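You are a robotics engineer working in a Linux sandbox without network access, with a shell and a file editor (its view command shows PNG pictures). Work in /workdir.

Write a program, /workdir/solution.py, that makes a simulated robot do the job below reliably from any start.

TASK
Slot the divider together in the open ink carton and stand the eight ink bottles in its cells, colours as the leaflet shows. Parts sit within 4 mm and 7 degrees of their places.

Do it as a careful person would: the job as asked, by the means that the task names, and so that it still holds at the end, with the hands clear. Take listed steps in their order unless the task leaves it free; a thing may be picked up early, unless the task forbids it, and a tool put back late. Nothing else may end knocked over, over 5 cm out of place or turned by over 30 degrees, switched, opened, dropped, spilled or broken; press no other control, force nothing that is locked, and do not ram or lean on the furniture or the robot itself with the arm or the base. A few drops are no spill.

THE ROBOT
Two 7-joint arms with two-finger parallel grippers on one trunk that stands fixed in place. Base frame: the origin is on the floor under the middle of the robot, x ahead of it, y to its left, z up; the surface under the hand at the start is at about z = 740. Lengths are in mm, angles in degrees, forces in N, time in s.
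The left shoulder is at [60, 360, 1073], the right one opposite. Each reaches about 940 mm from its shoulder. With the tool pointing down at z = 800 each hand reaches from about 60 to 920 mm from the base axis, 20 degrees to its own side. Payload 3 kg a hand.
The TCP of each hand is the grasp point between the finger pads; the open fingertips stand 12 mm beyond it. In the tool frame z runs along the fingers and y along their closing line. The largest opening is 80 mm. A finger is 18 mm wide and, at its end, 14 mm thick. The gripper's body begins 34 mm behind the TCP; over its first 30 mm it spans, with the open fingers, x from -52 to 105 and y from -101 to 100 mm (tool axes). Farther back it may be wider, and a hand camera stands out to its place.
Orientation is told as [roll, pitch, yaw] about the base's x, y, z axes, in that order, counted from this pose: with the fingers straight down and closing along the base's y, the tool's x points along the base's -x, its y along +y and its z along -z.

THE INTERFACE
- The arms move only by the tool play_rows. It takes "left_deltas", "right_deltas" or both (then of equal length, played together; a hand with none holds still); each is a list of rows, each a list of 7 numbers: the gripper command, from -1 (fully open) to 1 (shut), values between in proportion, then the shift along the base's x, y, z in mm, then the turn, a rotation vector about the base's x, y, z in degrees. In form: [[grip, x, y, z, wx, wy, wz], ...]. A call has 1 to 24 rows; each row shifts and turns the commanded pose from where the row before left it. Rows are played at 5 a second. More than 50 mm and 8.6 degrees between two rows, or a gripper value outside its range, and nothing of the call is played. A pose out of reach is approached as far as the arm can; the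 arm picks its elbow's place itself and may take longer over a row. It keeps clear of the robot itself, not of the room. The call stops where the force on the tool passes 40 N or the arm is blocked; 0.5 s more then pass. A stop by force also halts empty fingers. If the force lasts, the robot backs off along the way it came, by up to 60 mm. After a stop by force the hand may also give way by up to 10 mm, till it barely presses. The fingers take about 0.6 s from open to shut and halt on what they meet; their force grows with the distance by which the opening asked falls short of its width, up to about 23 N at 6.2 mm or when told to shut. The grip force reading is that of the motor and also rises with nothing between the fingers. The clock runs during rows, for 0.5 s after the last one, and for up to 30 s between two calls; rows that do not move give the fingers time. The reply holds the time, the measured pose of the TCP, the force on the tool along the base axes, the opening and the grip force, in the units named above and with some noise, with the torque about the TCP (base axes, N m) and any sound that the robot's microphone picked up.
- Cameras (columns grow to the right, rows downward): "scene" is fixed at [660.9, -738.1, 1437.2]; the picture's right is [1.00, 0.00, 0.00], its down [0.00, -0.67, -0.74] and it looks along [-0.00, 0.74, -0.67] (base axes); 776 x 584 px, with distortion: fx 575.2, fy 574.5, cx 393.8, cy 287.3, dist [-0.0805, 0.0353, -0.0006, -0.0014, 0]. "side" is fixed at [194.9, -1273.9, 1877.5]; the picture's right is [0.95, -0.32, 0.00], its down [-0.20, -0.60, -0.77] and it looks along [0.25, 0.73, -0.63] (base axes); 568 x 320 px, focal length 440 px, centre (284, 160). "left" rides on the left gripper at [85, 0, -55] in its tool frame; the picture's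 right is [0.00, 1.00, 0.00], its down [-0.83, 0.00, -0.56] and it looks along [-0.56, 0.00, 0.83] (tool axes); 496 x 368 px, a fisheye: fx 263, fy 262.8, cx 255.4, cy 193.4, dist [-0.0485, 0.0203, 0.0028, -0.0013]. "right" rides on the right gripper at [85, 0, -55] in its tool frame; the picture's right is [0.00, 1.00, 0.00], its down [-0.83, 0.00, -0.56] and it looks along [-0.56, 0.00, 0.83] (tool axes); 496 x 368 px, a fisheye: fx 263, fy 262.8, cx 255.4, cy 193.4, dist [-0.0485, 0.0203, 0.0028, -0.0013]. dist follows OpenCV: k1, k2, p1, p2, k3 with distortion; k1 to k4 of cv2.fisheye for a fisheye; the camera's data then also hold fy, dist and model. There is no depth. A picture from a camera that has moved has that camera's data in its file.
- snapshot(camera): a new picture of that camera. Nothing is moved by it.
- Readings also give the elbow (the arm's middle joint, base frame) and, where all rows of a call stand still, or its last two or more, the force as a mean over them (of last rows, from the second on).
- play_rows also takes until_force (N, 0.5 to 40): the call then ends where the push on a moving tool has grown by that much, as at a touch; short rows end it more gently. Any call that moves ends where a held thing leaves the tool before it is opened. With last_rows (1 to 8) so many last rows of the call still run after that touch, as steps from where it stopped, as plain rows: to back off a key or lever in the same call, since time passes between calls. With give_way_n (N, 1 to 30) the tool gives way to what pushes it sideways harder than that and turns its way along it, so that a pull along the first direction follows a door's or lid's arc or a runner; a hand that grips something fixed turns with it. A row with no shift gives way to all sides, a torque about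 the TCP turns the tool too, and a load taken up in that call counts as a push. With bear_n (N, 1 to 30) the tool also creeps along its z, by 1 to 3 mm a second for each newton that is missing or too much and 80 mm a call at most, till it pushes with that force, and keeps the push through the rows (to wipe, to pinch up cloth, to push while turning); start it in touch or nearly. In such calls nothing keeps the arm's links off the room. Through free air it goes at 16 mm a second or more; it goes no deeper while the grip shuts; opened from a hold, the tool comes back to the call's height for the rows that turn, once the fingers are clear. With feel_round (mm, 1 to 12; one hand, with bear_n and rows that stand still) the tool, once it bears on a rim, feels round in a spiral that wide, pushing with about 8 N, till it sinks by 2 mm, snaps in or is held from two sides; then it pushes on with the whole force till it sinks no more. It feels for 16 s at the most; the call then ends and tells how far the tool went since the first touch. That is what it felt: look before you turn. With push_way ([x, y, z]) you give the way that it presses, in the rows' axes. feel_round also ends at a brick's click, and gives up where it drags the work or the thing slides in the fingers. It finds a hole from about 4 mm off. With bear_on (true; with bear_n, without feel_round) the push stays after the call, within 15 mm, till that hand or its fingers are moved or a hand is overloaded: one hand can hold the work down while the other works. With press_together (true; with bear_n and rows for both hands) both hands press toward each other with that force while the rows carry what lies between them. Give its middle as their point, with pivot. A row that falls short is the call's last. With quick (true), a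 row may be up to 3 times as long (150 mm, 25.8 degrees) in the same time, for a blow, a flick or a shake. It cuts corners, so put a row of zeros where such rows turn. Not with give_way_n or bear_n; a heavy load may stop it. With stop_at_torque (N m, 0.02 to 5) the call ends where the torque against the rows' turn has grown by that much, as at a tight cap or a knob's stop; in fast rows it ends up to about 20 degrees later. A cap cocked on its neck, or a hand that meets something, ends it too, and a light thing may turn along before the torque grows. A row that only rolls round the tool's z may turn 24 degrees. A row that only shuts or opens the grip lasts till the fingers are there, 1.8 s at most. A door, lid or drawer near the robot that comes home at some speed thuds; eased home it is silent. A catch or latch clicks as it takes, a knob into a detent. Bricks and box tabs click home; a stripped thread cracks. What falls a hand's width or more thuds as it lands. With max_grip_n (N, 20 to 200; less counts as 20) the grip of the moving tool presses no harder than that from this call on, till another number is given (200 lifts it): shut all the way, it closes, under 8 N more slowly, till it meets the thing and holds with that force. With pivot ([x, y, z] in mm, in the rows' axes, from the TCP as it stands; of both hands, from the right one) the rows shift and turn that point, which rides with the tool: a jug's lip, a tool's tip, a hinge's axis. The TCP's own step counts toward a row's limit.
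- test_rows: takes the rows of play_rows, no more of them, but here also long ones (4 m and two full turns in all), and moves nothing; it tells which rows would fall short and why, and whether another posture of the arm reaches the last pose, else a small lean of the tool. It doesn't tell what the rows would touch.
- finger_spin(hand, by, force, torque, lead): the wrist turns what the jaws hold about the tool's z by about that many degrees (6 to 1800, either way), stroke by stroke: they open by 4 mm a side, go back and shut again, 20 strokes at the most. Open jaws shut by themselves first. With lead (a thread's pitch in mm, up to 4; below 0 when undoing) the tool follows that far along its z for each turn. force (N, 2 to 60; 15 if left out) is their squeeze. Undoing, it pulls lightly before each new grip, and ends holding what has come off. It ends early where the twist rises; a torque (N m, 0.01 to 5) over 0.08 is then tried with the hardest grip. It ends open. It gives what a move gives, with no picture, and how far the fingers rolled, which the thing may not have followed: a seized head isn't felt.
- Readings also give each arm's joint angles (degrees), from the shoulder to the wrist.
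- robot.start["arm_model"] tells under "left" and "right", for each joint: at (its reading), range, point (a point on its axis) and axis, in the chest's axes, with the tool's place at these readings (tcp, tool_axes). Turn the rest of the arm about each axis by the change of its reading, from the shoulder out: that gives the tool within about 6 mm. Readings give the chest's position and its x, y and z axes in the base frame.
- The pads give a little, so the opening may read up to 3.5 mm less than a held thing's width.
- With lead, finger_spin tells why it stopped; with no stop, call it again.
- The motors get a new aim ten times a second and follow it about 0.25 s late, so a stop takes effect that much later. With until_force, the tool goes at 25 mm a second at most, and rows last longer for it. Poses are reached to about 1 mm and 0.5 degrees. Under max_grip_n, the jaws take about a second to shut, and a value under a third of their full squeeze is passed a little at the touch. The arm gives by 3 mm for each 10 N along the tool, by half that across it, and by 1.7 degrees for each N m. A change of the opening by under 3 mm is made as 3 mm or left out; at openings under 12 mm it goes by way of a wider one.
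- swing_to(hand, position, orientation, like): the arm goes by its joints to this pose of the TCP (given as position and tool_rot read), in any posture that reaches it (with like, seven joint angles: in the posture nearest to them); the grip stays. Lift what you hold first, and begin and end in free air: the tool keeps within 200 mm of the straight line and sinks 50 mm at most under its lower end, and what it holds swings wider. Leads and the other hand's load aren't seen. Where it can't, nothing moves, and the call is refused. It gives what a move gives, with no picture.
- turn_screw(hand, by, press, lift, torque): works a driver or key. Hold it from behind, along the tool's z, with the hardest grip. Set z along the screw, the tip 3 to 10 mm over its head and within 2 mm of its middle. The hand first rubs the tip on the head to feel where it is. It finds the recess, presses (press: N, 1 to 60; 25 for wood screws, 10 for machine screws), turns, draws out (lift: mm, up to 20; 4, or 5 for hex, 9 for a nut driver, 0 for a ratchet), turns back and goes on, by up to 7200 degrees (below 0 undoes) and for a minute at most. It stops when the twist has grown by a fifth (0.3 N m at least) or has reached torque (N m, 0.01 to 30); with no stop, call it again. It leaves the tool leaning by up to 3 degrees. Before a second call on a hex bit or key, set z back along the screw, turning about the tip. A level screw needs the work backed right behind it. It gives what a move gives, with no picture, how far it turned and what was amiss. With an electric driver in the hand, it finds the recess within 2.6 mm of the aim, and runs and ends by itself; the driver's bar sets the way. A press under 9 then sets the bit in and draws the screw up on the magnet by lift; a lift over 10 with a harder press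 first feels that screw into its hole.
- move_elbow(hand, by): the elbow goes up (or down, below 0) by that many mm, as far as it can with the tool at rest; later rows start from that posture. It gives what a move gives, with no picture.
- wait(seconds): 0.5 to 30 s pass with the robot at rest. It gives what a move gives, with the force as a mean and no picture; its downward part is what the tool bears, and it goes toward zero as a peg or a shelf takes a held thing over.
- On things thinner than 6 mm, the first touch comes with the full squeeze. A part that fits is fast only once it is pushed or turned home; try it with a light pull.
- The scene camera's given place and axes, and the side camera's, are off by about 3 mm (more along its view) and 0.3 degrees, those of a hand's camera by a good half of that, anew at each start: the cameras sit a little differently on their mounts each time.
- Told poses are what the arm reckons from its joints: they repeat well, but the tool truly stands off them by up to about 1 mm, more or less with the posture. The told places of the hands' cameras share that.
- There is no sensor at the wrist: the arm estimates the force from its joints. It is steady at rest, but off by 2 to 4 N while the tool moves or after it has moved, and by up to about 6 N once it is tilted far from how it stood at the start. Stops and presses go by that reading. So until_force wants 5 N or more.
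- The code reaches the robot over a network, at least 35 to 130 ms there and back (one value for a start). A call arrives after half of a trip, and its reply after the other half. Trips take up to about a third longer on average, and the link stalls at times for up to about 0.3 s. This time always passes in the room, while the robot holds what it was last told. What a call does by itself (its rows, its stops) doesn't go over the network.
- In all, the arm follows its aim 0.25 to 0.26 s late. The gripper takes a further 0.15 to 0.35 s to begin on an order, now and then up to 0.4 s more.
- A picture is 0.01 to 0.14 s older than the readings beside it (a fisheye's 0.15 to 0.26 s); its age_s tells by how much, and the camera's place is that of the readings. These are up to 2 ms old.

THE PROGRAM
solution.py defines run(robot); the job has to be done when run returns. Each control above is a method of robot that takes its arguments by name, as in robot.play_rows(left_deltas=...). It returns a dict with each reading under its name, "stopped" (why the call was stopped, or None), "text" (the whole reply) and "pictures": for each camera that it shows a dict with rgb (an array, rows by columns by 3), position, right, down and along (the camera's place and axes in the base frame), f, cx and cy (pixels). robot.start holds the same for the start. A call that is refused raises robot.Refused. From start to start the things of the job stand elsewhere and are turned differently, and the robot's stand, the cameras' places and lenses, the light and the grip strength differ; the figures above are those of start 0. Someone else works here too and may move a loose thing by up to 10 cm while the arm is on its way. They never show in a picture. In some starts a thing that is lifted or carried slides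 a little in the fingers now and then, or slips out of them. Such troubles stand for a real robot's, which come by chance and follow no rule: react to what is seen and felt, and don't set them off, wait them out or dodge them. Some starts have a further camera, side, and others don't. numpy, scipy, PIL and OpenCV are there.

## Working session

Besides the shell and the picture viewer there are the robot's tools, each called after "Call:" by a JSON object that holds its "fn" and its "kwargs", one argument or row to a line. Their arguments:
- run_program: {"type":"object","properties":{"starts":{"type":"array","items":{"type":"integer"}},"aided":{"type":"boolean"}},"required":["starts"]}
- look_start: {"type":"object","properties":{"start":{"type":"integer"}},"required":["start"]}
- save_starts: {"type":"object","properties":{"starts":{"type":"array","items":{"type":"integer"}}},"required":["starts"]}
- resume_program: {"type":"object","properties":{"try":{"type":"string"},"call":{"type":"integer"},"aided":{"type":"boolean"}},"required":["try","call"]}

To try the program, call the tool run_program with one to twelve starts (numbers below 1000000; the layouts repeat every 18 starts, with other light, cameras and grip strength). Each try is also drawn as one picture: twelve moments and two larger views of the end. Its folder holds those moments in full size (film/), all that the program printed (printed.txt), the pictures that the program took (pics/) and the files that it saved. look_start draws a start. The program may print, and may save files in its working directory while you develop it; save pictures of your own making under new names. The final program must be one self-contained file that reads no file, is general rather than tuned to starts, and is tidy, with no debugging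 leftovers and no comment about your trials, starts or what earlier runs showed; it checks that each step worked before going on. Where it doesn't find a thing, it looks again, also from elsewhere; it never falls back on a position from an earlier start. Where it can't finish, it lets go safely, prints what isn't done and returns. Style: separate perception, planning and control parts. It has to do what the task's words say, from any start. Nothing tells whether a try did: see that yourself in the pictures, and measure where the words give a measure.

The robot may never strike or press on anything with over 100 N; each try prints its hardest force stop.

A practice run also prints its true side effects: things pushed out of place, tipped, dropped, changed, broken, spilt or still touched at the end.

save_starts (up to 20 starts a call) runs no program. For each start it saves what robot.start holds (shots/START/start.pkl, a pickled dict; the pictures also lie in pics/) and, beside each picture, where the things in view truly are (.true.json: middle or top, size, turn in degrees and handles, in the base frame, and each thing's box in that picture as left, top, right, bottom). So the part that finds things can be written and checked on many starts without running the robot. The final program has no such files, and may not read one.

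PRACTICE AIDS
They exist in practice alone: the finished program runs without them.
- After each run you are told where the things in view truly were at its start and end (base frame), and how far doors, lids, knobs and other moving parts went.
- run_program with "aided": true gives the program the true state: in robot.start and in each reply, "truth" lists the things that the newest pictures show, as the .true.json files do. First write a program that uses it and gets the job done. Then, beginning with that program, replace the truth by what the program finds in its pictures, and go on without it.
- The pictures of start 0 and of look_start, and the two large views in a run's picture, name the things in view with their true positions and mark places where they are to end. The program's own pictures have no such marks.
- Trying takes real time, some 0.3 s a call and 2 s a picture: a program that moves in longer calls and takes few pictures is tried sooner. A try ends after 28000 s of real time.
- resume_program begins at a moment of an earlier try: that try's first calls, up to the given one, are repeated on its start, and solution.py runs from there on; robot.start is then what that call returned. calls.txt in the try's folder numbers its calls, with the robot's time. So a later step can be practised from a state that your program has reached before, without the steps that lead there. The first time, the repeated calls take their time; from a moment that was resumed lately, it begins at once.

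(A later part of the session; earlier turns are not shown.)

```bash
cd /workdir; cat src/d_search.py
```

```text
# ============================================================================================
# Perception: finding the things
# ============================================================================================

SEARCH_STEP = 4.0
SEARCH_GRID = np.stack(np.meshgrid(np.arange(160, 1200, SEARCH_STEP),
                                   np.arange(-760, 760, SEARCH_STEP), indexing='ij'), -1)


def grid_at(height):
    return np.dstack([SEARCH_GRID, np.full(SEARCH_GRID.shape[:2], TABLE + height)])


def patch(long, wide, z, y=0.0, counts=(7, 4)):
    return [(a, y + b, z) for a in np.linspace(-long / 2, long / 2, counts[0])
            for b in np.linspace(-wide / 2, wide / 2, counts[1])]


def border(long, wide, z, y=0.0):
    return [p for p in patch(long, wide, z, y, (7, 7))
            if abs(p[0]) > 0.49 * long or abs(p[1] - y) > 0.49 * wide]


def upended(points):
    """Points of a level pattern, moved to an upright face."""
    return np.array(points)[:, [0, 2, 1]]


def probes(kind, lying):
    """Points inside and just outside a thing that rests on the table, and the yaws to try."""
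    if kind == 'carton':
        inside = [p for z in (3, 52) for p in patch(CARTON_LONG - 8, CARTON_WIDE - 8, z)]
        return inside, border(CARTON_LONG + 14, CARTON_WIDE + 14, 52), range(0, 180, 6)
    if kind == 'rack':
        inside = patch(RACK_WIDE - 8, RACK_LONG - 8, 3, counts=(5, 8))
        return inside, border(RACK_WIDE + 16, RACK_LONG + 16, 17), range(0, 180, 6)
    if kind == 'leaflet':
        slope = math.tan(math.radians(SHEET_LEAN))
        inside = [p for z in (17, 130, 245) for p in patch(SHEET_WIDE - 14, 0, z, z * slope, (14, 1))]
        outside = [p for z in (17, 130, 245) for p in patch(SHEET_WIDE + 16, 0, z, z * slope, (2, 1))]
        return inside, outside + patch(SHEET_WIDE, 0, 3, -8, (6, 1)), range(-150, -30, 4)
    if lying:
        inside = patch(20, 12, 17, 8, (3, 2)) + patch(12, 18, 17, 29, (2, 3)) + patch(20, 0, 17, -38, (3, 1))
        return inside, border(46, 98, 17) + patch(20, 12, 17, -18, (3, 2)), range(0, 360, 12)
    inside = [*circle(7, 82, 6)[:, :3], *circle(10, 52, 6)[:, :3]]
    return inside, [*circle(19, 82, 10)[:, :3], *circle(25, 52, 10)[:, :3]], [0]


class Search:
    """Lays the colours of several views over each other, height by height, to find things."""

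    def __init__(self, views):
        self.views = views
        self.pixels = {}

    def evidence(self, z, colour):
        """Over the search grid at this height: how surely the colour is there, and how surely not."""
        if z not in self.pixels:
            self.pixels[z] = [view.project(grid_at(z)).astype(np.float32) for view in self.views]
        free, there, table = (np.array([sample(image(view), pixels)
                                        for view, pixels in zip(self.views, self.pixels[z])])
                              for image in (lambda v: v.free, lambda v: v.shares[colour],
                                            lambda v: v.shares['table']))
        return (there.sum(0) - 2 * table.sum(0)) / (free.sum(0) + 0.2), (free - there).max(0)

    @cached_property
    def bare(self):
        """Over the search grid: where any view shows bare table."""
        shares = [sample(view.shares['table'], view.project(grid_at(0))) for view in self.views]
        return ndimage.median_filter(np.max(shares, axis=0) > 0.3, 3)

    @cached_property
    def table_top(self):
        """Over the search grid: one on the table, bare or not, and zero beyond its edges."""
        patches, _ = ndimage.label(self.bare)
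        largest = np.argwhere(patches == np.bincount(patches[self.bare], minlength=1).argmax())
        return filled_hull(patches.shape, largest[:, ::-1])

    def free_table(self):
        """Spots with nothing but bare table around them."""
        roomy = ndimage.distance_transform_edt(self.bare) * SEARCH_STEP > 55
        return SEARCH_GRID[::8, ::8][roomy[::8, ::8]]

    def candidates(self, kind, colour, count, lying=False):
        """The places where a thing of this kind fits the colours best."""
        inside, outside, yaws = probes(kind, lying)
        layers = {z: self.evidence(z, colour) for z in {p[2] for p in [*inside, *outside]}}
        margin, (rows, columns) = 80, SEARCH_GRID.shape[:2]
        layers = {z: [np.pad(image, margin) for image in images] for z, images in layers.items()}
        scores = np.zeros((len(yaws), rows, columns), np.float32)
        for score, yaw in zip(scores, yaws):
            for side, points, weight in ((0, inside, 0.6), (1, outside, 0.4)):
                offsets = (np.array(points) @ turn(yaw * UP).T / SEARCH_STEP).round().astype(int) + margin
                for (i, j, _), point in zip(offsets, points):
                    score += weight / len(points) * layers[point[2]][side][i:i + rows, j:j + columns]
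        best = scores.max(0) * self.table_top
        tops = np.argwhere((best == ndimage.maximum_filter(best, 7)) & (best > 0.5))
        tops = sorted(map(tuple, tops), key=lambda top: -best[top])[:count]
        return [resting(kind, colour, SEARCH_GRID[i, j], yaws[scores[:, i, j].argmax()], lying) for i, j in tops]

    def matches(self, kind, colour, count, lying=False, others=()):
        """The candidates whose outlines are really there, each with its support, the best first."""
        degrees = 0 if kind == 'bottle' and not lying else 8
        found = [fit(guess, self.views, on_table(guess, 12 if kind == 'leaflet' else 8, degrees), others)
                 for guess in self.candidates(kind, colour, count, lying)]
        return sorted((pair for pair in found if is_there(*pair, self.views, others)), key=lambda pair: -pair[1])


LEAST_SUPPORT = {'carton': 0.45, 'rack': 0.33, 'leaflet': 0.45, 'bottle': 0.42, 'long': 0.28, 'short': 0.33}
FALLEN_SUPPORT = 0.5


def colour_share(bottle, radius, heights, colours, views, others):
    """How much of a bottle's near side shows one of the colours, in the median of the views that see it."""
    shares = []
    for view in views:
        points = bottle.to_base(0.8 * radius * unit(heading(bottle.to_own(view.eye))) + np.outer(heights, UP))
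        pixels = view.project(points)
        seen = sample(view.free, pixels) > 0.9
        for other in others:
            seen &= ~other.hides(points, view.eye)
        if seen.any():
            shares.append(sum(sample(view.shares[colour], pixels)[seen].mean() for colour in colours))
    return np.median(shares) if shares else 0.0


def shows_its_colours(bottle, views, others):
    """Tells whether a bottle's cap has its ink's colour and, unless it stands, its label is white."""
    ink = ('black', 'paper') if bottle.colour == 'black' else (bottle.colour,)
    cap = colour_share(bottle, CAP_RADIUS, (58, 72, 78, 84), ink, views, others)
    label = colour_share(bottle, BOTTLE_RADIUS, (20, 25, 30), ('paper',), views, others)
    return cap > 0.55 and (bottle.upright or label > 0.3)


def table_shown_through(thing, view):
    """The share of a thing's square parts that shows bare table, as it does once the thing has been moved."""
    parts = [view.silhouette(thing.to_base(solid[:3] + solid[3:6] * CORNERS)) for solid in thing.shape.solids]
    inner = cv2.erode(np.max(parts, axis=0), np.ones((5, 5))) * view.free
    return (inner * view.shares['table']).sum() / (inner.sum() + 1)


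def is_there(thing, support, views, others=()):
    return support > LEAST_SUPPORT[thing.kind] and (thing.kind != 'bottle' or shows_its_colours(thing, views, others))


def tracked(thing, views, others):
    """The thing where the views show it, close to where it was believed to be."""
    freedoms = on_table(thing, 7, 0 if thing.kind == 'bottle' and thing.upright else 4)
    if thing.kind == 'carton':
        thing = replace(thing, position=np.array([*thing.position[:2], TABLE]))
        freedoms.append((shift(UP), 0))
    seen, support = fit(thing, views, freedoms, others, thing.middle)
    if thing.kind in ('carton', 'rack'):
        support -= 8 * np.mean([table_shown_through(seen, view) for view in views])
    if not is_there(seen, support, views, others):
        raise NotSeen(f'the {thing.name} where it was')
    return seen


def track_held(load, view):
    """How a bottle now sits in the fingers, in tool axes. A long slide is believed only if it clearly fits better."""
    bottle = load.riding_on(view.tool)
    closing, along = view.tool.axes[:, 1], bottle.axes[:, 2]
    motions = (shift(np.cross(closing, along)), shift(along), spin(closing), shift(closing))
    near, far = (fit(bottle, [view], list(zip(motions, window)), pivot=view.tool.position)
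                 for window in ((1, 1, 1, 0), (6, 7, 8, 0)))
    seen, support = far if far[1] > near[1] + 0.08 else near
    return seen.seen_from(view.tool) if support > LEAST_SUPPORT['bottle'] else load


def find_fixtures(world, search):
    """Finds the carton, the rack and the leaflet and reads it; the carton keeps its back row."""
    back = world.carton.yaw if world.carton else -90.0
    for kind, colour in (('carton', 'brown'), ('rack', 'brown'), ('leaflet', 'paper')):
        others = [world.carton] if kind == 'rack' else []
        found = [thing for thing, _ in search.matches(kind, colour, 4)
                 if all(thing.gap(other) > -2 for other in others)]
        if not found:
            raise NotSeen(f'the {kind}')
        thing = found[0]
        if kind == 'carton':
            thing = resting(kind, 'card', thing.position, back + wrap(thing.yaw - back, 180))
        setattr(world, kind, thing)
    world.free_table = search.free_table()
    if not world.places:
        behind = world.leaflet.position + STAND_DEEP * unit(world.leaflet.yaw + 90)
        world.wall = Thing('wall', behind, turn(world.leaflet.yaw * UP))
        world.places = places_for(read_leaflet(world.leaflet, search.views))


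PANEL_MIDDLE, PANEL_PITCH = np.array([150.0, 0.0, 66.0]), 22.3
# log(red / green) and log(blue / green) of the inks as they are printed, less the paper's.
PRINTED_INKS = {'red': (0.72, 0.02), 'green': (-0.38, -0.27), 'blue': (-0.13, 0.47), 'black': (0.02, 0.03)}


def read_panel(leaflet, view):
    """The colours of the eight caps in the leaflet's view from above, if this picture shows them clearly."""
    def seen(image, points):
        return sample(image, view.project(leaflet.to_base(points)))

    def frame(margin):
        return upended(border(4 * PANEL_PITCH + 2 * margin, 2 * PANEL_PITCH + 2 * margin, 0))

    light = np.log(view.rgb + 5)
    middles = PANEL_MIDDLE + upended(patch(24, 16, 0, counts=(25, 17)))[:, None]
    contrast = (seen(light, middles + frame(3.5)) - seen(light, middles + frame(-3.5))).mean((1, 2))
    middle = middles[contrast.argmax()]
    caps = PANEL_PITCH * np.array([(column - 1.5, 0, row) for row in (0.5, -0.5) for column in range(4)])
    caps = seen(light, middle + caps[:, None] + upended(circle(3.5, 0, 6))).mean(1)
    caps -= np.median(seen(light, middle + frame(7)), axis=0)
    misfits = length((caps[:, [0, 2]] - caps[:, [1]])[:, None] - list(PRINTED_INKS.values()))
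    if contrast.max() < 0.4 or misfits.min(1).max() > 0.3 or seen(view.free, middle + frame(3.5)).min() < 0.9:
        return None
    return tuple(list(PRINTED_INKS)[ink] for ink in misfits.argmin(1))


def read_leaflet(leaflet, views):
    """The colours of the back row and the front row, as most of the views read them."""
    readings = Counter(filter(None, (read_panel(leaflet, view) for view in views)))
    for colours, votes in readings.items():
        if 2 * votes > readings.total():
            return colours[:4], colours[4:]
    raise NotSeen("the leaflet's view from above")


def card_cover(faces, normals, views):
    """For each set of points on a flat face: how much of it shows card, less what shows through it."""
    cover = total = 0.0
    for view in views:
        rays = faces.mean(1) - view.eye
        area = np.abs((rays * normals).sum(-1)) / length(rays) ** 3
        pixels = view.project(faces)
        shares = view.shares
        cover += area * sample(shares['card'] - shares['wood'] - shares['table'], pixels).mean(1)
        total += area * sample(view.free, pixels).mean(1)
    return cover / (total + 1e-7)


def fitted_in_groove(guess, views, others):
    """The strip where it stands along its groove, and its support; none unless its face shows card."""
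    along, across, end = guess.axes[:, 0], guess.axes[:, 1], STRIP_LENGTH[guess.kind] / 2
    slides = np.arange(-40.0, 41.0)
    face = guess.to_base([(x, 0, z) for x in np.arange(1 - end, end, 2) for z in (27, 35, 43)])
    cover = card_cover(face + np.outer(slides, along)[:, None], across, views)
    found = [fit(replace(guess, position=guess.to_base(slide * X)), views,
                 [(shift(along), 4), (shift(across), 1), (spin(along), 7)], others)
             for slide in (0, slides[cover > cover.max() - 0.04].mean()) if np.interp(slide, slides, cover) > 0.2]
    seen, support = max(found, key=lambda pair: pair[1], default=(guess, 0.0))
    slide = guess.to_own(seen.position)[0]
    return replace(guess, position=guess.to_base(slide * X)) if abs(slide) > 2 else guess, support


def strips_in_rack(world, views):
    """The strips that stand in the grooves, each with its support."""
    strips = []
    for guesses in zip(world.grooves('long'), world.grooves('short')):
        found = [fitted_in_groove(guess, views, [world.rack, world.carton]) for guess in guesses]
        strips += [pair for pair in found if pair[1] > 0.36][:1]
    return strips


def bottles_on_table(search, colour):
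    return search.matches('bottle', colour, 6) + search.matches('bottle', colour, 10, lying=True)


def bottles_in_open_cells(world, views, colour):
    guesses = [replace(world.seat(place), colour=colour) for place in world.open_places() if place.part.kind == 'bottle']
    found = [fit(guess, views, on_table(guess, 2, 0), world.things()) for guess in guesses]
    return [pair for pair in found if is_there(*pair, views, world.things())]


def unexplained(view, colour, known):
    """A picture: one on this colour where no known thing explains it, minus one on other colours."""
    free = view.free_of(thing for thing in known if thing.colour in (colour, 'paper'))
    return view.shares[colour] * (1 + free) - view.free


def card_spots(views, known):
    """The spots of the table over which the most unexplained card is seen."""
    pictures, amount = [unexplained(view, 'card', known) for view in views], 0.0
    for z in (2, 12, 23, 35, 48, 62):
        pixels = [view.project(grid_at(z)) for view in views]
        seen = sum(sample(view.free, at) for view, at in zip(views, pixels))
        amount += (sum(map(sample, pictures, pixels)) / (seen + 1)).clip(0) ** 2
    amount = ndimage.gaussian_filter(amount, 4)
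    tops = (amount == ndimage.maximum_filter(amount, 15)) & (amount > 0.005)
    return SEARCH_GRID[tops][np.argsort(-amount[tops])]


def best_rated(rate, points, around, spread, turns):
    """The middles and axes, the best first, that a random search finds for a thing with these points."""
    random = np.random.default_rng(0)

    def rated(middles, axes):
        offsets = points @ axes.transpose(0, 2, 1)
        middles = middles + (TABLE + 3 - middles[:, 2:] - offsets[..., 2].min(1, keepdims=True)).clip(0) * UP
        return middles, axes, rate(middles[:, None] + offsets, axes)

    found = rated(around + random.normal(0, spread, (4000, 3)), Rotation.random(4000, random).as_matrix())
    found = [column[np.argsort(-found[2])[:32]] for column in found]
    for size in np.geomspace(10, 0.7, 30):
        middles, axes = (np.repeat(column, 12, axis=0) for column in found[:2])
        twists = size * random.normal(0, 1, (len(axes), 6)) * random.uniform(0, 1, (len(axes), 1))
        twists[::12] = 0
        tried = rated(middles + twists[:, :3], axes @ turn(twists[:, 3:] * turns))
        best = tried[2].reshape(-1, 12).argmax(1) + np.arange(0, len(axes), 12)
        found = [column[best] for column in tried]
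    return [entry[:2] for entry in sorted(zip(*found), key=lambda entry: -entry[2])]


def distinct(things, axis):
    """The first few of these things that differ in their places or in the line of this axis."""
    kept = []
    for thing in things:
        if all(length(thing.middle - other.middle) > 4 or abs(thing.axes[:, axis] @ other.axes[:, axis]) < 0.98
               for other in kept):
            kept.append(thing)
    return kept[:6]


def covering_strips(kind, spot, views, known):
    """The poses near spot, however tilted, in which a strip covers the most unexplained card."""
    end = STRIP_LENGTH[kind] / 2
    face = upended(patch(2 * end - 4, STRIP_HIGH - 4, 0, counts=(round(end / 4), 6)))
    pictures = [unexplained(view, 'card', known) for view in views]

    def cover(points, axes):
        total = 0.0
        for view, picture in zip(views, pictures):
            rays = points.mean(1) - view.eye
            area = (np.abs((normalised(rays) * axes[:, :, 1]).sum(1)) + 0.06) / length(rays)
            total += area * sample(picture, view.project(points)).mean(1)
        return total

    poses = best_rated(cover, face, np.array([*spot, TABLE + 25]), 15, (2.5, 60 / end, 60 / end))
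    return distinct([Thing(kind, middle - STRIP_HIGH / 2 * axes[:, 2], axes) for middle, axes in poses], 1)


def caught_bottles(colour, holder, views, known):
    """Bottles that have come to rest on or against holder in any pose, each with its support."""
    inked = np.vstack([circle(radius, z, 6)[:, :3] for radius, z in ((14, 46), (14, 55), (9, 72), (9, 82))])
    label = np.vstack([circle(10, z, 4)[:, :3] for z in (20, 30)])
    pictures = [(unexplained(view, colour, known), view.shares['paper']) for view in views]

    def cover(points, _):
        pixels = [np.split(view.project(points), [len(inked)], axis=1) for view in views]
        return sum(sample(picture, at).sum(1) for pair in zip(pictures, pixels) for picture, at in zip(*pair))

    half = BOTTLE_HIGH / 2 * UP
    poses = best_rated(cover, np.vstack([inked, label]) - half, holder.position + 55 * UP, (50, 50, 20), (1.5, 1.5, 0))
    guesses = distinct([Thing('bottle', middle - axes @ half, axes, colour) for middle, axes in poses], 2)
    found = [fit(guess, views, any_way(guess, 4), known, guess.middle) for guess in guesses]
    return [pair for pair in found if pair[1] > FALLEN_SUPPORT and is_there(*pair, views, known)]


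def slot_brightness(strip, views):
    """How bright the views are where the strip's slots should be; slots are dark."""
    slots, heights = ((-CELL, 0, CELL), (30, 36, 42)) if strip.kind == 'long' else ((0,), (6, 12, 18))
    total = 0.0
    for view in views:
        eye = strip.to_own(view.eye) - STRIP_HIGH / 2 * UP
        points = strip.to_base([(x, math.copysign(1, eye[1]), z) for x in slots for z in heights])
        total += abs(eye[1]) / (eye @ eye) * np.log(sample(view.rgb, view.project(points)) + 5).mean()
    return total


def fallen_strips(kind, spot, close_views, views, known):
    """Strips that may have come to rest near spot in any pose, each with its support."""
    found = []
    for strip in covering_strips(kind, spot, close_views + views, known):
        strip, _ = fit(strip, close_views, any_way(strip, 4), known, strip.middle)
        strip = min(strip, moved(strip, spin(180 * strip.axes[:, 0]), strip.middle),
                    key=lambda option: slot_brightness(option, close_views))
        found.append(fit(strip, close_views, any_way(strip, 2), known, strip.middle))
    return [pair for pair in found if pair[1] > FALLEN_SUPPORT]


def is_seated(world, place, views):
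    """Tells whether the part is in its place. For a strip it takes views along and across it."""
    seat = world.seat(place)
    others = [thing for thing in world.things() if length(thing.middle - seat.middle) > 1 or thing.kind != seat.kind]
    freedoms = on_table(seat, 3, 0) if seat.kind == 'bottle' else [(shift(seat.axes[:, 1]), 1.5), (spin(UP), 5)]
    seen, support = fit(seat, views, freedoms, others, seat.middle)
    return is_there(seen, support, views, others) and length(seen.middle - seat.middle) < 3.5
```

```bash
cd /workdir; cat src/e_plan.py src/f_arm.py
```

```text
# ============================================================================================
# Planning: grasps, set-down poses and ways through the air
# ============================================================================================

SIDE = {'left': 1, 'right': -1}
OTHER = {'left': 'right', 'right': 'left'}
SHOULDER = {hand: np.array([60.0, 360.0 * side, 1073.0]) for hand, side in SIDE.items()}
UPPER_ARM, FOREARM, WRIST_BEHIND_TOOL, WRIST_OFFSET = 327.0, 393.0, 207.0, 88.0
LEAST_STRETCH, MOST_STRETCH, MOST_WRIST_TURN = 215.0, 714.0, 160.0
HOVER = 50.0
OVER_ALL = TABLE + WALL + BOTTLE_HIGH + 16
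CAP_GRIP = BOTTLE_HIGH - 7
PITCHES = (0, 10, -10, 20, -20, 28, -28, 35)
OFF_MIDDLE = (0, 20, -20, 28, -28, 50, -50)
FINGERTIP = np.array([9.0, 0.0, 11.0])
FEEL_ON = 7.0
HEMMED_IN = 90.0
HAND_OVER_POINT, LEAST_HAND_GAP = np.array([480.0, 0.0, 960.0]), 12.0


def wrist(hand, pose):
    """About where the wrist has to be, from the shoulder."""
    along, arm = pose.axes[:, 2], pose.drawn_back(WRIST_BEHIND_TOOL).position - SHOULDER[hand]
    return arm - WRIST_OFFSET * normalised(arm - (arm @ along) * along)


def stretch(hand, pose):
    return length(wrist(hand, pose))


def wrist_bend(hand, pose):
    """About how much more steeply the tool points down than the forearm does."""
    arm = wrist(hand, pose)
    reach, along = length(arm), pose.axes[:, 2]
    elbow = math.acos(min(1.0, (reach ** 2 + FOREARM ** 2 - UPPER_ARM ** 2) / (2 * FOREARM * reach)))
    return math.degrees(math.atan2(-along[2], along @ unit(heading(arm))) + math.asin(arm[2] / reach) - elbow)


def wrist_turn(hand, pose):
    """How far the last joint is from the middle of its range."""
    return pose.yaw - heading(pose.position - SHOULDER[hand]) + 45 * SIDE[hand]


def unwound(hand, pose):
    """The same pose, with the yaw by which the wrist gets there within its range."""
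    return replace(pose, yaw=pose.yaw - wrist_turn(hand, pose) + wrap(wrist_turn(hand, pose)))


def strain(hand, poses):
    """How awkward these poses are for the arm; infinite when one is out of its reach."""
    stretches = [stretch(hand, pose) for pose in poses]
    turned = abs(wrist_turn(hand, poses[0]))
    if max(stretches) > MOST_STRETCH or min(stretches) < LEAST_STRETCH or turned > MOST_WRIST_TURN:
        return math.inf
    return (0.5 * max(0, max(stretches) - 690) + 0.2 * max(0, 260 - min(stretches))
            + max(0, 5 - wrist_bend(hand, poses[0]))
            + 0.3 * max(0, turned - 130) + 0.02 * abs(wrist_turn(hand, poses[0]) - 45 * SIDE[hand]))


def width_between_fingers(load):
    """The width of a thing, given in tool axes, where the fingers meet it."""
    if load.kind == 'bottle':
        return 2 * (CAP_RADIUS if load.to_own(np.zeros(3))[2] > CAP_FROM else BOTTLE_RADIUS)
    return (STRIP_LENGTH[load.kind], STRIP_THICK, STRIP_HIGH)[np.abs(load.axes[1]).argmax()]


def openings(load):
    """The openings with which to come to a thing, given in tool axes, and to leave it."""
    width = width_between_fingers(load)
    return min(80.0, width + (21 if width < STRIP_HIGH else 12)), min(80.0, width + 9)


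def centred(load):
    """A thing, given in tool axes, as the shutting fingers leave it: square between the pads."""
    if load.kind == 'bottle':
        across = Y - load.axes[1, 2] * load.axes[:, 2]
    else:
        across = max([*load.axes.T, *-load.axes.T], key=lambda axis: axis[1])
    correction = Rotation.align_vectors([Y], [across])[0].as_rotvec(degrees=True)
    load = moved(load, spin(correction), np.zeros(3))
    return replace(load, position=load.position - load.middle[1] * Y)


def closing_along(direction, pitch):
    """Tool axes with this closing line, turned about it by pitch from pointing down as far as may be."""
    roll = math.degrees(math.asin(direction[2]))
    return Pose(np.zeros(3), heading(direction) - 90, 0, roll).axes @ turn(pitch * Y)


def bottle_grasps(bottle):
    """Ways to hold a bottle: each a cost and the tool poses that give that hold."""
    if bottle.axes[2, 2] > 0.995:
        for pitch in PITCHES:
            yield 0.7 * abs(pitch), [Pose(bottle.to_base(CAP_GRIP * UP), bottle.yaw + yaw, pitch)
                                     for yaw in range(0, 360, 15)]
        return
    level = unit(heading(bottle.axes[:, 2]) + 90)
    grips = [(CAP_GRIP, 42), (CAP_GRIP, 48), *itertools.product((35, 20, 50, CAP_GRIP), (0, 15, -15, 30, -30))]
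    for (along, pitch), sign, (roll, back) in itertools.product(grips, (1, -1), ((0, 3), (0, 7), (12, 7), (-12, 7))):
        across = turn(roll * bottle.axes[:, 2]) @ (sign * level)
        pose = Pose.of(bottle.to_base(along * UP), closing_along(across, pitch)).drawn_back(back)
        if carried(pose, None, openings(bottle.seen_from(pose))[0])[0].bounds[0][2] > TABLE + 4:
            yield 0.3 * abs(pitch) + 0.3 * abs(roll) + back + 0.1 * abs(along - 35), [pose]


def top_grasps(strip, alongs=(0, 20, -20), depths=(3, 0, -3)):
    """Ways to hold a standing strip by its faces at its top edge."""
    for pitch, depth, along in itertools.product(PITCHES, depths, alongs):
        top = strip.to_base((STRIP_HIGH - depth) * UP)
        yield (0.7 * abs(pitch) + (3 - depth) + 0.4 * abs(along),
               [Pose(top + along * unit(yaw), yaw, pitch) for yaw in (strip.yaw, strip.yaw + 180)])


def fallen_grasps(strip):
    """Ways to hold a strip in any pose: by its faces, by its long edges or by its ends.

    The fingers are to feel their way on from these poses by FEEL_ON.
    """
    alongs = [x for x in OFF_MIDDLE if abs(x) < STRIP_LENGTH[strip.kind] / 2 - 9]
    grips = [(1, 2, (x, 0, z), 7.0) for x in alongs for z in (0, STRIP_HIGH)]
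    grips += [(2, 1, (x, 0, STRIP_HIGH / 2), -1.5) for x in alongs]
    grips += [(0, 1, (0, 0, z), -1.5) for z in (14, 24, 34) if strip.kind == 'short']
    for (closing, over, point, overlap), sign, pitch in itertools.product(grips, (1, -1), (0, 15, -15, 30, -30)):
        axes = closing_along(sign * strip.axes[:, closing], pitch)
        inward = strip.axes[:, over] * math.copysign(1, strip.axes[:, over] @ axes[:, 2])
        pose = Pose.of(strip.to_base(point) - (np.abs(inward @ axes) @ FINGERTIP - overlap) * inward, axes)
        gripper, = carried(pose.drawn_back(-FEEL_ON), None, openings(strip.seen_from(pose))[0])
        if pose.lean < 50 and inward @ axes[:, 2] > 0.5 and gripper.gap(strip) > 1:
            yield 0.5 * pose.lean + 0.1 * abs(point[0]) + 25 * (closing == 0), [pose]


def tip_depth(pose):
    """How far the fingertips reach below the TCP."""
    return np.abs(pose.axes[2]) @ FINGERTIP


def carried(pose, load, opening):
    """The gripper and what it holds, at this pose."""
    gripper = Thing('gripper', pose.position, pose.axes, opening=opening)
    return [gripper, load.riding_on(pose)] if load else [gripper]


def raised(pose, load=None):
    """The pose lifted till the gripper and its load are over all things but the leaflet."""
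    lowest = min(thing.bounds[0][2] for thing in carried(pose, load, 80))
    return pose.shifted(max(0.0, OVER_ALL + (0 if load else 25) - lowest) * UP)


@dataclass
class Transfer:
    cost: float
    hand: str
    thing: Thing
    target: Thing
    grasp: Pose
    set_down: Pose


class Planner:
    def __init__(self, world):
        self.world = world
        self.refused = []

    def is_refused(self, hand, pose):
        return any(hand == other and same_pose(pose, refused) for other, refused in self.refused)

    def clearance(self, movers, obstacles):
        gap = min(mover.points[:, 2].min() - TABLE + 4 for mover in movers)
        for mover in movers:
            if self.world.wall:
                gap = min(gap, -self.world.wall.to_own(mover.points)[:, 1].max())
            for obstacle in obstacles:
                gap = mover.gap(obstacle, min(gap, 25.0))
        return gap

    def best_pose(self, hand, poses, opening, obstacles, budget=math.inf):
        """The cost and the pose that the hand reaches most easily and with the most room."""
        best = (budget, None)
        options = []
        for pose in poses:
            pose = unwound(hand, pose)
            options.append((strain(hand, [pose, pose.drawn_back(HOVER), pose.shifted(100 * UP)]), pose))
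        for cost, pose in sorted(options, key=lambda option: option[0]):
            if cost >= best[0]:
                break
            if self.is_refused(hand, pose):
                continue
            room = math.inf
            for near in (pose, pose.shifted(20 * UP), pose.drawn_back(22), pose.drawn_back(HOVER), pose.shifted(100 * UP)):
                room = min(room, self.clearance(carried(near, None, opening), obstacles))
                total = cost + 0.15 * max(0, 15 - room) ** 2
                if room < 1.8 or total >= best[0]:
                    break
            else:
                best = (total, pose)
        return best

    def set_down(self, hand, load, target, but=None, budget=math.inf):
        """The cost and the best tool pose for putting a held thing at target; None is the other hand."""
        if target is None:
            return self.hand_over(hand, load, budget)[:2]
        obstacles = [thing for thing in self.world.things(but) if not (self.crosses(target) and thing.kind == 'long')]
        return self.best_pose(hand, self.set_down_poses(load, target), openings(load)[1], obstacles, budget)

    def crosses(self, target):
        return target.kind == 'short' and target.gap(self.world.carton) < 5

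    def set_down_poses(self, load, target):
        """The tool poses that bring a held thing to target, or as near as the fingertips allow.

        A short strip is let go before they meet the long strip that it crosses.
        """
        lowest_tip = target.bounds[1][2] + 2.5 if self.crosses(target) else TABLE + 3
        poses = []
        for degrees in range(0, 360, 15 if load.kind == 'bottle' else 180):
            axes = target.axes @ turn(degrees * UP) @ load.axes.T
            if axes[2, 2] < -0.6 and abs(axes[2, 1]) < 0.15:
                pose = Pose.of(target.position - axes @ load.position, axes)
                poses.append(pose.at_height(max(pose.position[2], lowest_tip + tip_depth(pose))))
        return poses

    def hand_over(self, hand, load, budget=math.inf):
        """The cost and the poses of this hand and the other one for passing a held strip on."""
        best = (budget, None, None)
        away_from_rack = SIDE[hand] * self.world.rack.position[1] > 0
        giver = Thing('gripper', np.zeros(3), np.eye(3), opening=openings(load)[1])
        alongs = [x for x in OFF_MIDDLE if abs(x) < STRIP_LENGTH[load.kind] / 2 - 9]
        for hold_cost, holds in top_grasps(Thing(load.kind, np.zeros(3), np.eye(3)), alongs, (3,)):
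            for hold in holds if 0.3 * hold_cost < best[0] else ():
                hold = Pose.of(load.to_base(hold.position), load.axes @ hold.axes)
                room = min(giver.gap(*carried(hold.drawn_back(back), None, 24)) for back in (0, 30))
                apart, down = normalised(UP - hold.axes[:, 2]), normalised(UP + hold.axes[:, 2])
                for yaw in (0, 30, -30) if room > LEAST_HAND_GAP and hold.axes[2, 2] > -0.5 else ():
                    across = -SIDE[hand] * unit(90 + yaw)
                    axes = np.column_stack([across, -UP, np.cross(UP, across)]) @ [apart, down, np.cross(apart, down)]
                    give = unwound(hand, Pose.of(HAND_OVER_POINT - axes @ load.middle, axes))
                    take = unwound(OTHER[hand], Pose.of(give.position + axes @ hold.position, axes @ hold.axes))
                    cost = (0.3 * hold_cost + 0.2 * give.lean + 0.02 * (40 - room) ** 2 + 0.1 * abs(yaw)
                            + 40 * away_from_rack + strain(hand, [give]) + strain(OTHER[hand], [take]))
                    if cost < best[0] and not (self.is_refused(hand, give) or self.is_refused(OTHER[hand], take)):
                        best = (cost, give, take)
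        return best

    def grasps(self, thing):
        if thing.kind == 'bottle':
            return bottle_grasps(thing)
        return top_grasps(thing) if self.world.in_rack(thing) else fallen_grasps(thing)

    def transfer(self, thing, target, busy_hand, budget=math.inf):
        """The best way to bring a thing to target with one grasp, or None."""
        best = None
        obstacles = self.world.things(but=thing)
        for hold_cost, poses in sorted(self.grasps(thing), key=lambda option: option[0]):
            load = centred(thing.seen_from(poses[0]))
            for hand in SIDE:
                cost = hold_cost + 2 * (hand != busy_hand) + 0.03 * max(0, -SIDE[hand] * thing.position[1])
                if cost >= budget or target and not self.set_down_poses(load, target):
                    continue
                pick_cost, grasp = self.best_pose(hand, poses, openings(load)[0], obstacles, budget - cost)
                if grasp:
                    cost, held = cost + pick_cost, centred(thing.seen_from(grasp))
                    put_cost, pose = self.set_down(hand, held, target, thing, budget - cost)
                    if pose:
                        best = Transfer(cost + put_cost, hand, thing, target, grasp, pose)
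                        budget = best.cost
        return best

    def free_spots(self, thing, room):
        """Spots of the table with this much room round them, first those that both hands reach easily."""
        others = self.world.things(but=thing)
        marks = [resting('bottle', 'black', (x, y), 0) for x, y in self.world.free_table
                 if 300 < x < 700 and abs(y) < 450]
        spots = [mark.position for mark in marks if all(mark.gap(other, room) >= room for other in others)]
        return sorted(spots, key=lambda spot: length(spot - HAND_OVER_POINT))

    def asides(self, thing):
        """Where a thing can go for now, the best first; None stands for the other hand.

        It is laid down only where it can be taken with a better hold.
        """
        spots = (self.free_spots(thing, 100) or self.free_spots(thing, 60))[:16:2]
        if thing.kind == 'bottle':
            standing = [resting('bottle', thing.colour, spot, 0) for spot in self.free_spots(thing, 50)[:12:2]]
        else:
            others = [other for other in self.world.things(but=thing) if other is not self.world.rack]
            standing = [strip for strip in self.world.grooves(thing.kind)
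                        if all(strip.gap(other) > 10 for other in others)] + [None]
            standing += [resting(thing.kind, thing.colour, spot, yaw) for spot in spots[:3] for yaw in (-45, 45)]
        yield from standing
        for spot, yaw in itertools.product(spots, (0, 180, 90, 45, 135)):
            lying = resting(thing.kind, thing.colour, spot, yaw, lying=True)
            if self.first_transfer(lying, standing[:4], None):
                yield lying

    def can_grasp(self, thing):
        obstacles = self.world.things(but=thing)
        return any(self.best_pose(hand, poses, openings(thing.seen_from(poses[0]))[0], obstacles)[1]
                   for _, poses in self.grasps(thing) for hand in SIDE)

    def first_transfer(self, thing, targets, busy_hand):
        transfers = (self.transfer(thing, target, busy_hand) for target in targets)
        return next(filter(None, transfers), None) if self.can_grasp(thing) else None

    def make_room(self, thing, busy_hand):
        """The transfer that takes the nearest bottle away from a thing that is hemmed in, or None."""
        bottles = [other for other in self.world.loose if other is not thing and other.kind == 'bottle']
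        for bottle in sorted(bottles, key=lambda other: other.gap(thing, HEMMED_IN)):
            if bottle.gap(thing, HEMMED_IN) < HEMMED_IN:
                targets = [resting('bottle', bottle.colour, spot, 0) for spot in self.free_spots(bottle, 50)]
                targets = [target for target in targets if target.gap(thing, 2 * HEMMED_IN) > HEMMED_IN + 20]
                transfer = self.first_transfer(bottle, targets[:12], busy_hand)
                if transfer:
                    return transfer
        return None

    def next_transfer(self, busy_hand):
        """The next move and the place that it fills, if any.

        A fallen part is picked up first, and a part that cannot go straight to its place is moved aside.
        """
        world = self.world
        for thing in world.loose:
            transfer = not world.is_ready(thing) and self.first_transfer(thing, self.asides(thing), busy_hand)
            if transfer:
                return transfer, None
        step = min(place.step for place in world.open_places())
        places = [place for place in world.open_places() if place.step == step]
        for place in places:
            transfer = None
            for thing in filter(world.is_ready, filter(place.suits, world.loose)):
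                budget = transfer.cost if transfer else math.inf
                transfer = self.transfer(thing, world.seat(place), busy_hand, budget) or transfer
            if transfer:
                return transfer, place
        for thing in world.loose:
            if not world.is_ready(thing) or any(place.suits(thing) for place in places):
                transfer = (world.is_ready(thing) and self.first_transfer(thing, self.asides(thing), busy_hand)
                            or self.make_room(thing, busy_hand))
                if transfer:
                    return transfer, None
        raise Trouble('no way found to bring the next part to its place')

    def routes(self, hand, start, goal, load, opening):
        """Ways from start to goal that go up, across and down and keep clear of all things."""
        first, last = raised(start, load), raised(goal, load)
        obstacles = self.world.things()
        least = min(12.0, *(self.clearance(carried(pose, load, opening), obstacles) - 1 for pose in (first, last)))
        for back, up in sorted(itertools.product((0, 60, 130, 220), (0, 50, 120)), key=sum):
            way = [first, *(pose.shifted(up * UP - min(back, max(0, pose.position[0] - 350)) * X)
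                            for pose in (first, last)), last]
            poses = [pose for a, b in zip(way, way[1:]) for pose in steps(a, b, 25, 10)]
            if all(LEAST_STRETCH - 20 < stretch(hand, pose) < MOST_STRETCH + 5
                   and self.clearance(carried(pose, load, opening), obstacles) > least for pose in poses):
                yield [*way, goal]

    def viewpoints(self, spot, yaws, busy_hand):
        """Hands and poses from which to look down at a spot of the table closely, the easiest first."""
        options = []
        for hand, yaw, pitch in itertools.product(SIDE, yaws, (15, 0)):
            pose = Pose(np.array([*spot[:2], TABLE + 150]) + (15 - pitch) * 3 * unit(yaw), yaw, pitch)
            pose = unwound(hand, pose)
            if self.clearance(carried(pose, None, 80), self.world.things()) > 15:
                options.append((strain(hand, [pose]) + 0.2 * (15 - pitch) + 15 * (hand != busy_hand), hand, pose))
        return [option[1:] for option in sorted(options, key=lambda option: option[0]) if option[0] < math.inf]


def same_pose(a, b):
    return length(a.position - b.position) < 8 and length(a.angles - b.angles) < 5


def steps(start, goal, most_shift, most_turn):
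    """Poses that lead from start to goal in even steps no larger than these."""
    count = max(math.ceil(length(goal.position - start.position) / most_shift),
                math.ceil(np.abs(goal.angles - start.angles).sum() / most_turn))
    return [start.towards(goal, (i + 1) / count) for i in range(count)]


# ============================================================================================
# Control: one arm with its gripper and its camera
# ============================================================================================

MOST_ROWS = 24


class Arm:
    def __init__(self, robot, hand):
        self.robot, self.hand = robot, hand
        self.grip = -1.0
        self.load = None
        self.least_opening = 0.0
        self.mount_error = np.zeros(3)
        self.reading_error = np.zeros(3)
        self.read(robot.start)
        self.start_joints = self.joints

    def read(self, reply):
        position = reply[f'{self.hand}_position'] - self.reading_error
        self.pose = unwound(self.hand, Pose(position, *reply[f'{self.hand}_tool_rot'][::-1]))
        self.opening, self.joints = reply[f'{self.hand}_opening'], np.array(reply[f'{self.hand}_joint angles'])

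    @property
    def is_twisted(self):
        return np.abs(self.joints - self.start_joints)[[0, 2, 4]].max() > 70

    def untwist(self):
        """Takes the posture of the start again. The tool swings out widely and comes back."""
        try:
            self.read(self.robot.swing_to(hand=self.hand, position=(self.pose.position + self.reading_error).tolist(),
                                          orientation=wrap(self.pose.angles[::-1]).tolist(),
                                          like=self.start_joints.tolist()))
        except self.robot.Refused as refusal:
            raise NoWay(self.hand) from refusal

    def rows(self, way, most_shift, most_turn):
        poses = [pose for a, b in zip([self.pose, *way], way) for pose in steps(a, b, most_shift, most_turn)]
        return [[self.grip, *(b.position - a.position).tolist(),
                 *Rotation.from_matrix(b.axes @ a.axes.T).as_rotvec(degrees=True).tolist()]
                for a, b in zip([self.pose, *poses], poses)]

    def play(self, rows, **limits):
        """Plays the rows and tells whether they ended at a touch that limits asked for."""
        for first in range(0, len(rows), MOST_ROWS):
            reply = self.robot.play_rows(**{f'{self.hand}_deltas': rows[first:first + MOST_ROWS]}, **limits)
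            self.read(reply)
            stopped = reply['stopped']
            if self.load and (self.opening < self.least_opening or 'left the tool' in (stopped or '')):
                name, self.load = self.load.name, None
                raise Trouble(f'the {name} slipped out of the {self.hand} hand')
            if stopped and not limits:
                raise Trouble(f'the {self.hand} arm was stopped: {stopped}')
            if stopped:
                return True
        return False

    def can_follow(self, way):
        rows = self.rows(way, 400, 80)
        return not rows or 'fall short' not in self.robot.test_rows(**{f'{self.hand}_deltas': rows[:MOST_ROWS]})['text']

    def move(self, *way, step=40.0):
        self.play(self.rows(way, step, 7.5) + [[self.grip] + [0.0] * 6])
        if length(self.pose.position - way[-1].position) > 4:
            self.play(self.rows(way[-1:], step, 7.5) + [[self.grip] + [0.0] * 6])
            if length(self.pose.position - way[-1].position) > 4:
                raise Trouble(f'the {self.hand} arm fell short')

    def settle(self, goal):
        for _ in range(4):
            if length((self.pose.position - goal.position)[:2]) < 0.45 and abs(self.pose.yaw - goal.yaw) < 0.4:
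                return
            self.move(goal)

    def feel(self, goal, force, step):
        """Goes toward goal and tells whether the tool met something on the way."""
        return self.play(self.rows([goal], step, 3.0), until_force=force)

    def set_opening(self, width):
        self.grip = 1 - width / 40
        self.play([[self.grip] + [0.0] * 6])

    def grasp(self, thing):
        """Shuts the fingers on a thing and checks that they hold something of its width."""
        load = centred(thing.seen_from(self.pose))
        width, before = width_between_fingers(load), self.opening
        self.set_opening(0)
        if not max(1.0, width - 4) < self.opening < width + 3:
            self.set_opening(before)
            raise Trouble(f'the {self.hand} hand missed the {thing.name}')
        self.load, self.least_opening = load, max(0.8, width - 8)

    def release(self):
        load, self.load = self.load, None
        self.set_opening(openings(load)[1])

    def look(self):
        """Takes a picture; its camera data also tell by how much the arm's readings are off."""
        view = View(self.robot.snapshot(camera=self.hand)['pictures'][self.hand], self.opening, self.mount_error)
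        error = self.pose.position - view.tool.position
        self.reading_error = self.reading_error + error
        self.pose = self.pose.shifted(-error)
        return view

    def calibrate(self, views):
        error = mount_error(views)
        self.mount_error = self.mount_error + error
        for view in views:
            view.eye = view.eye + view.tool.axes @ error
```

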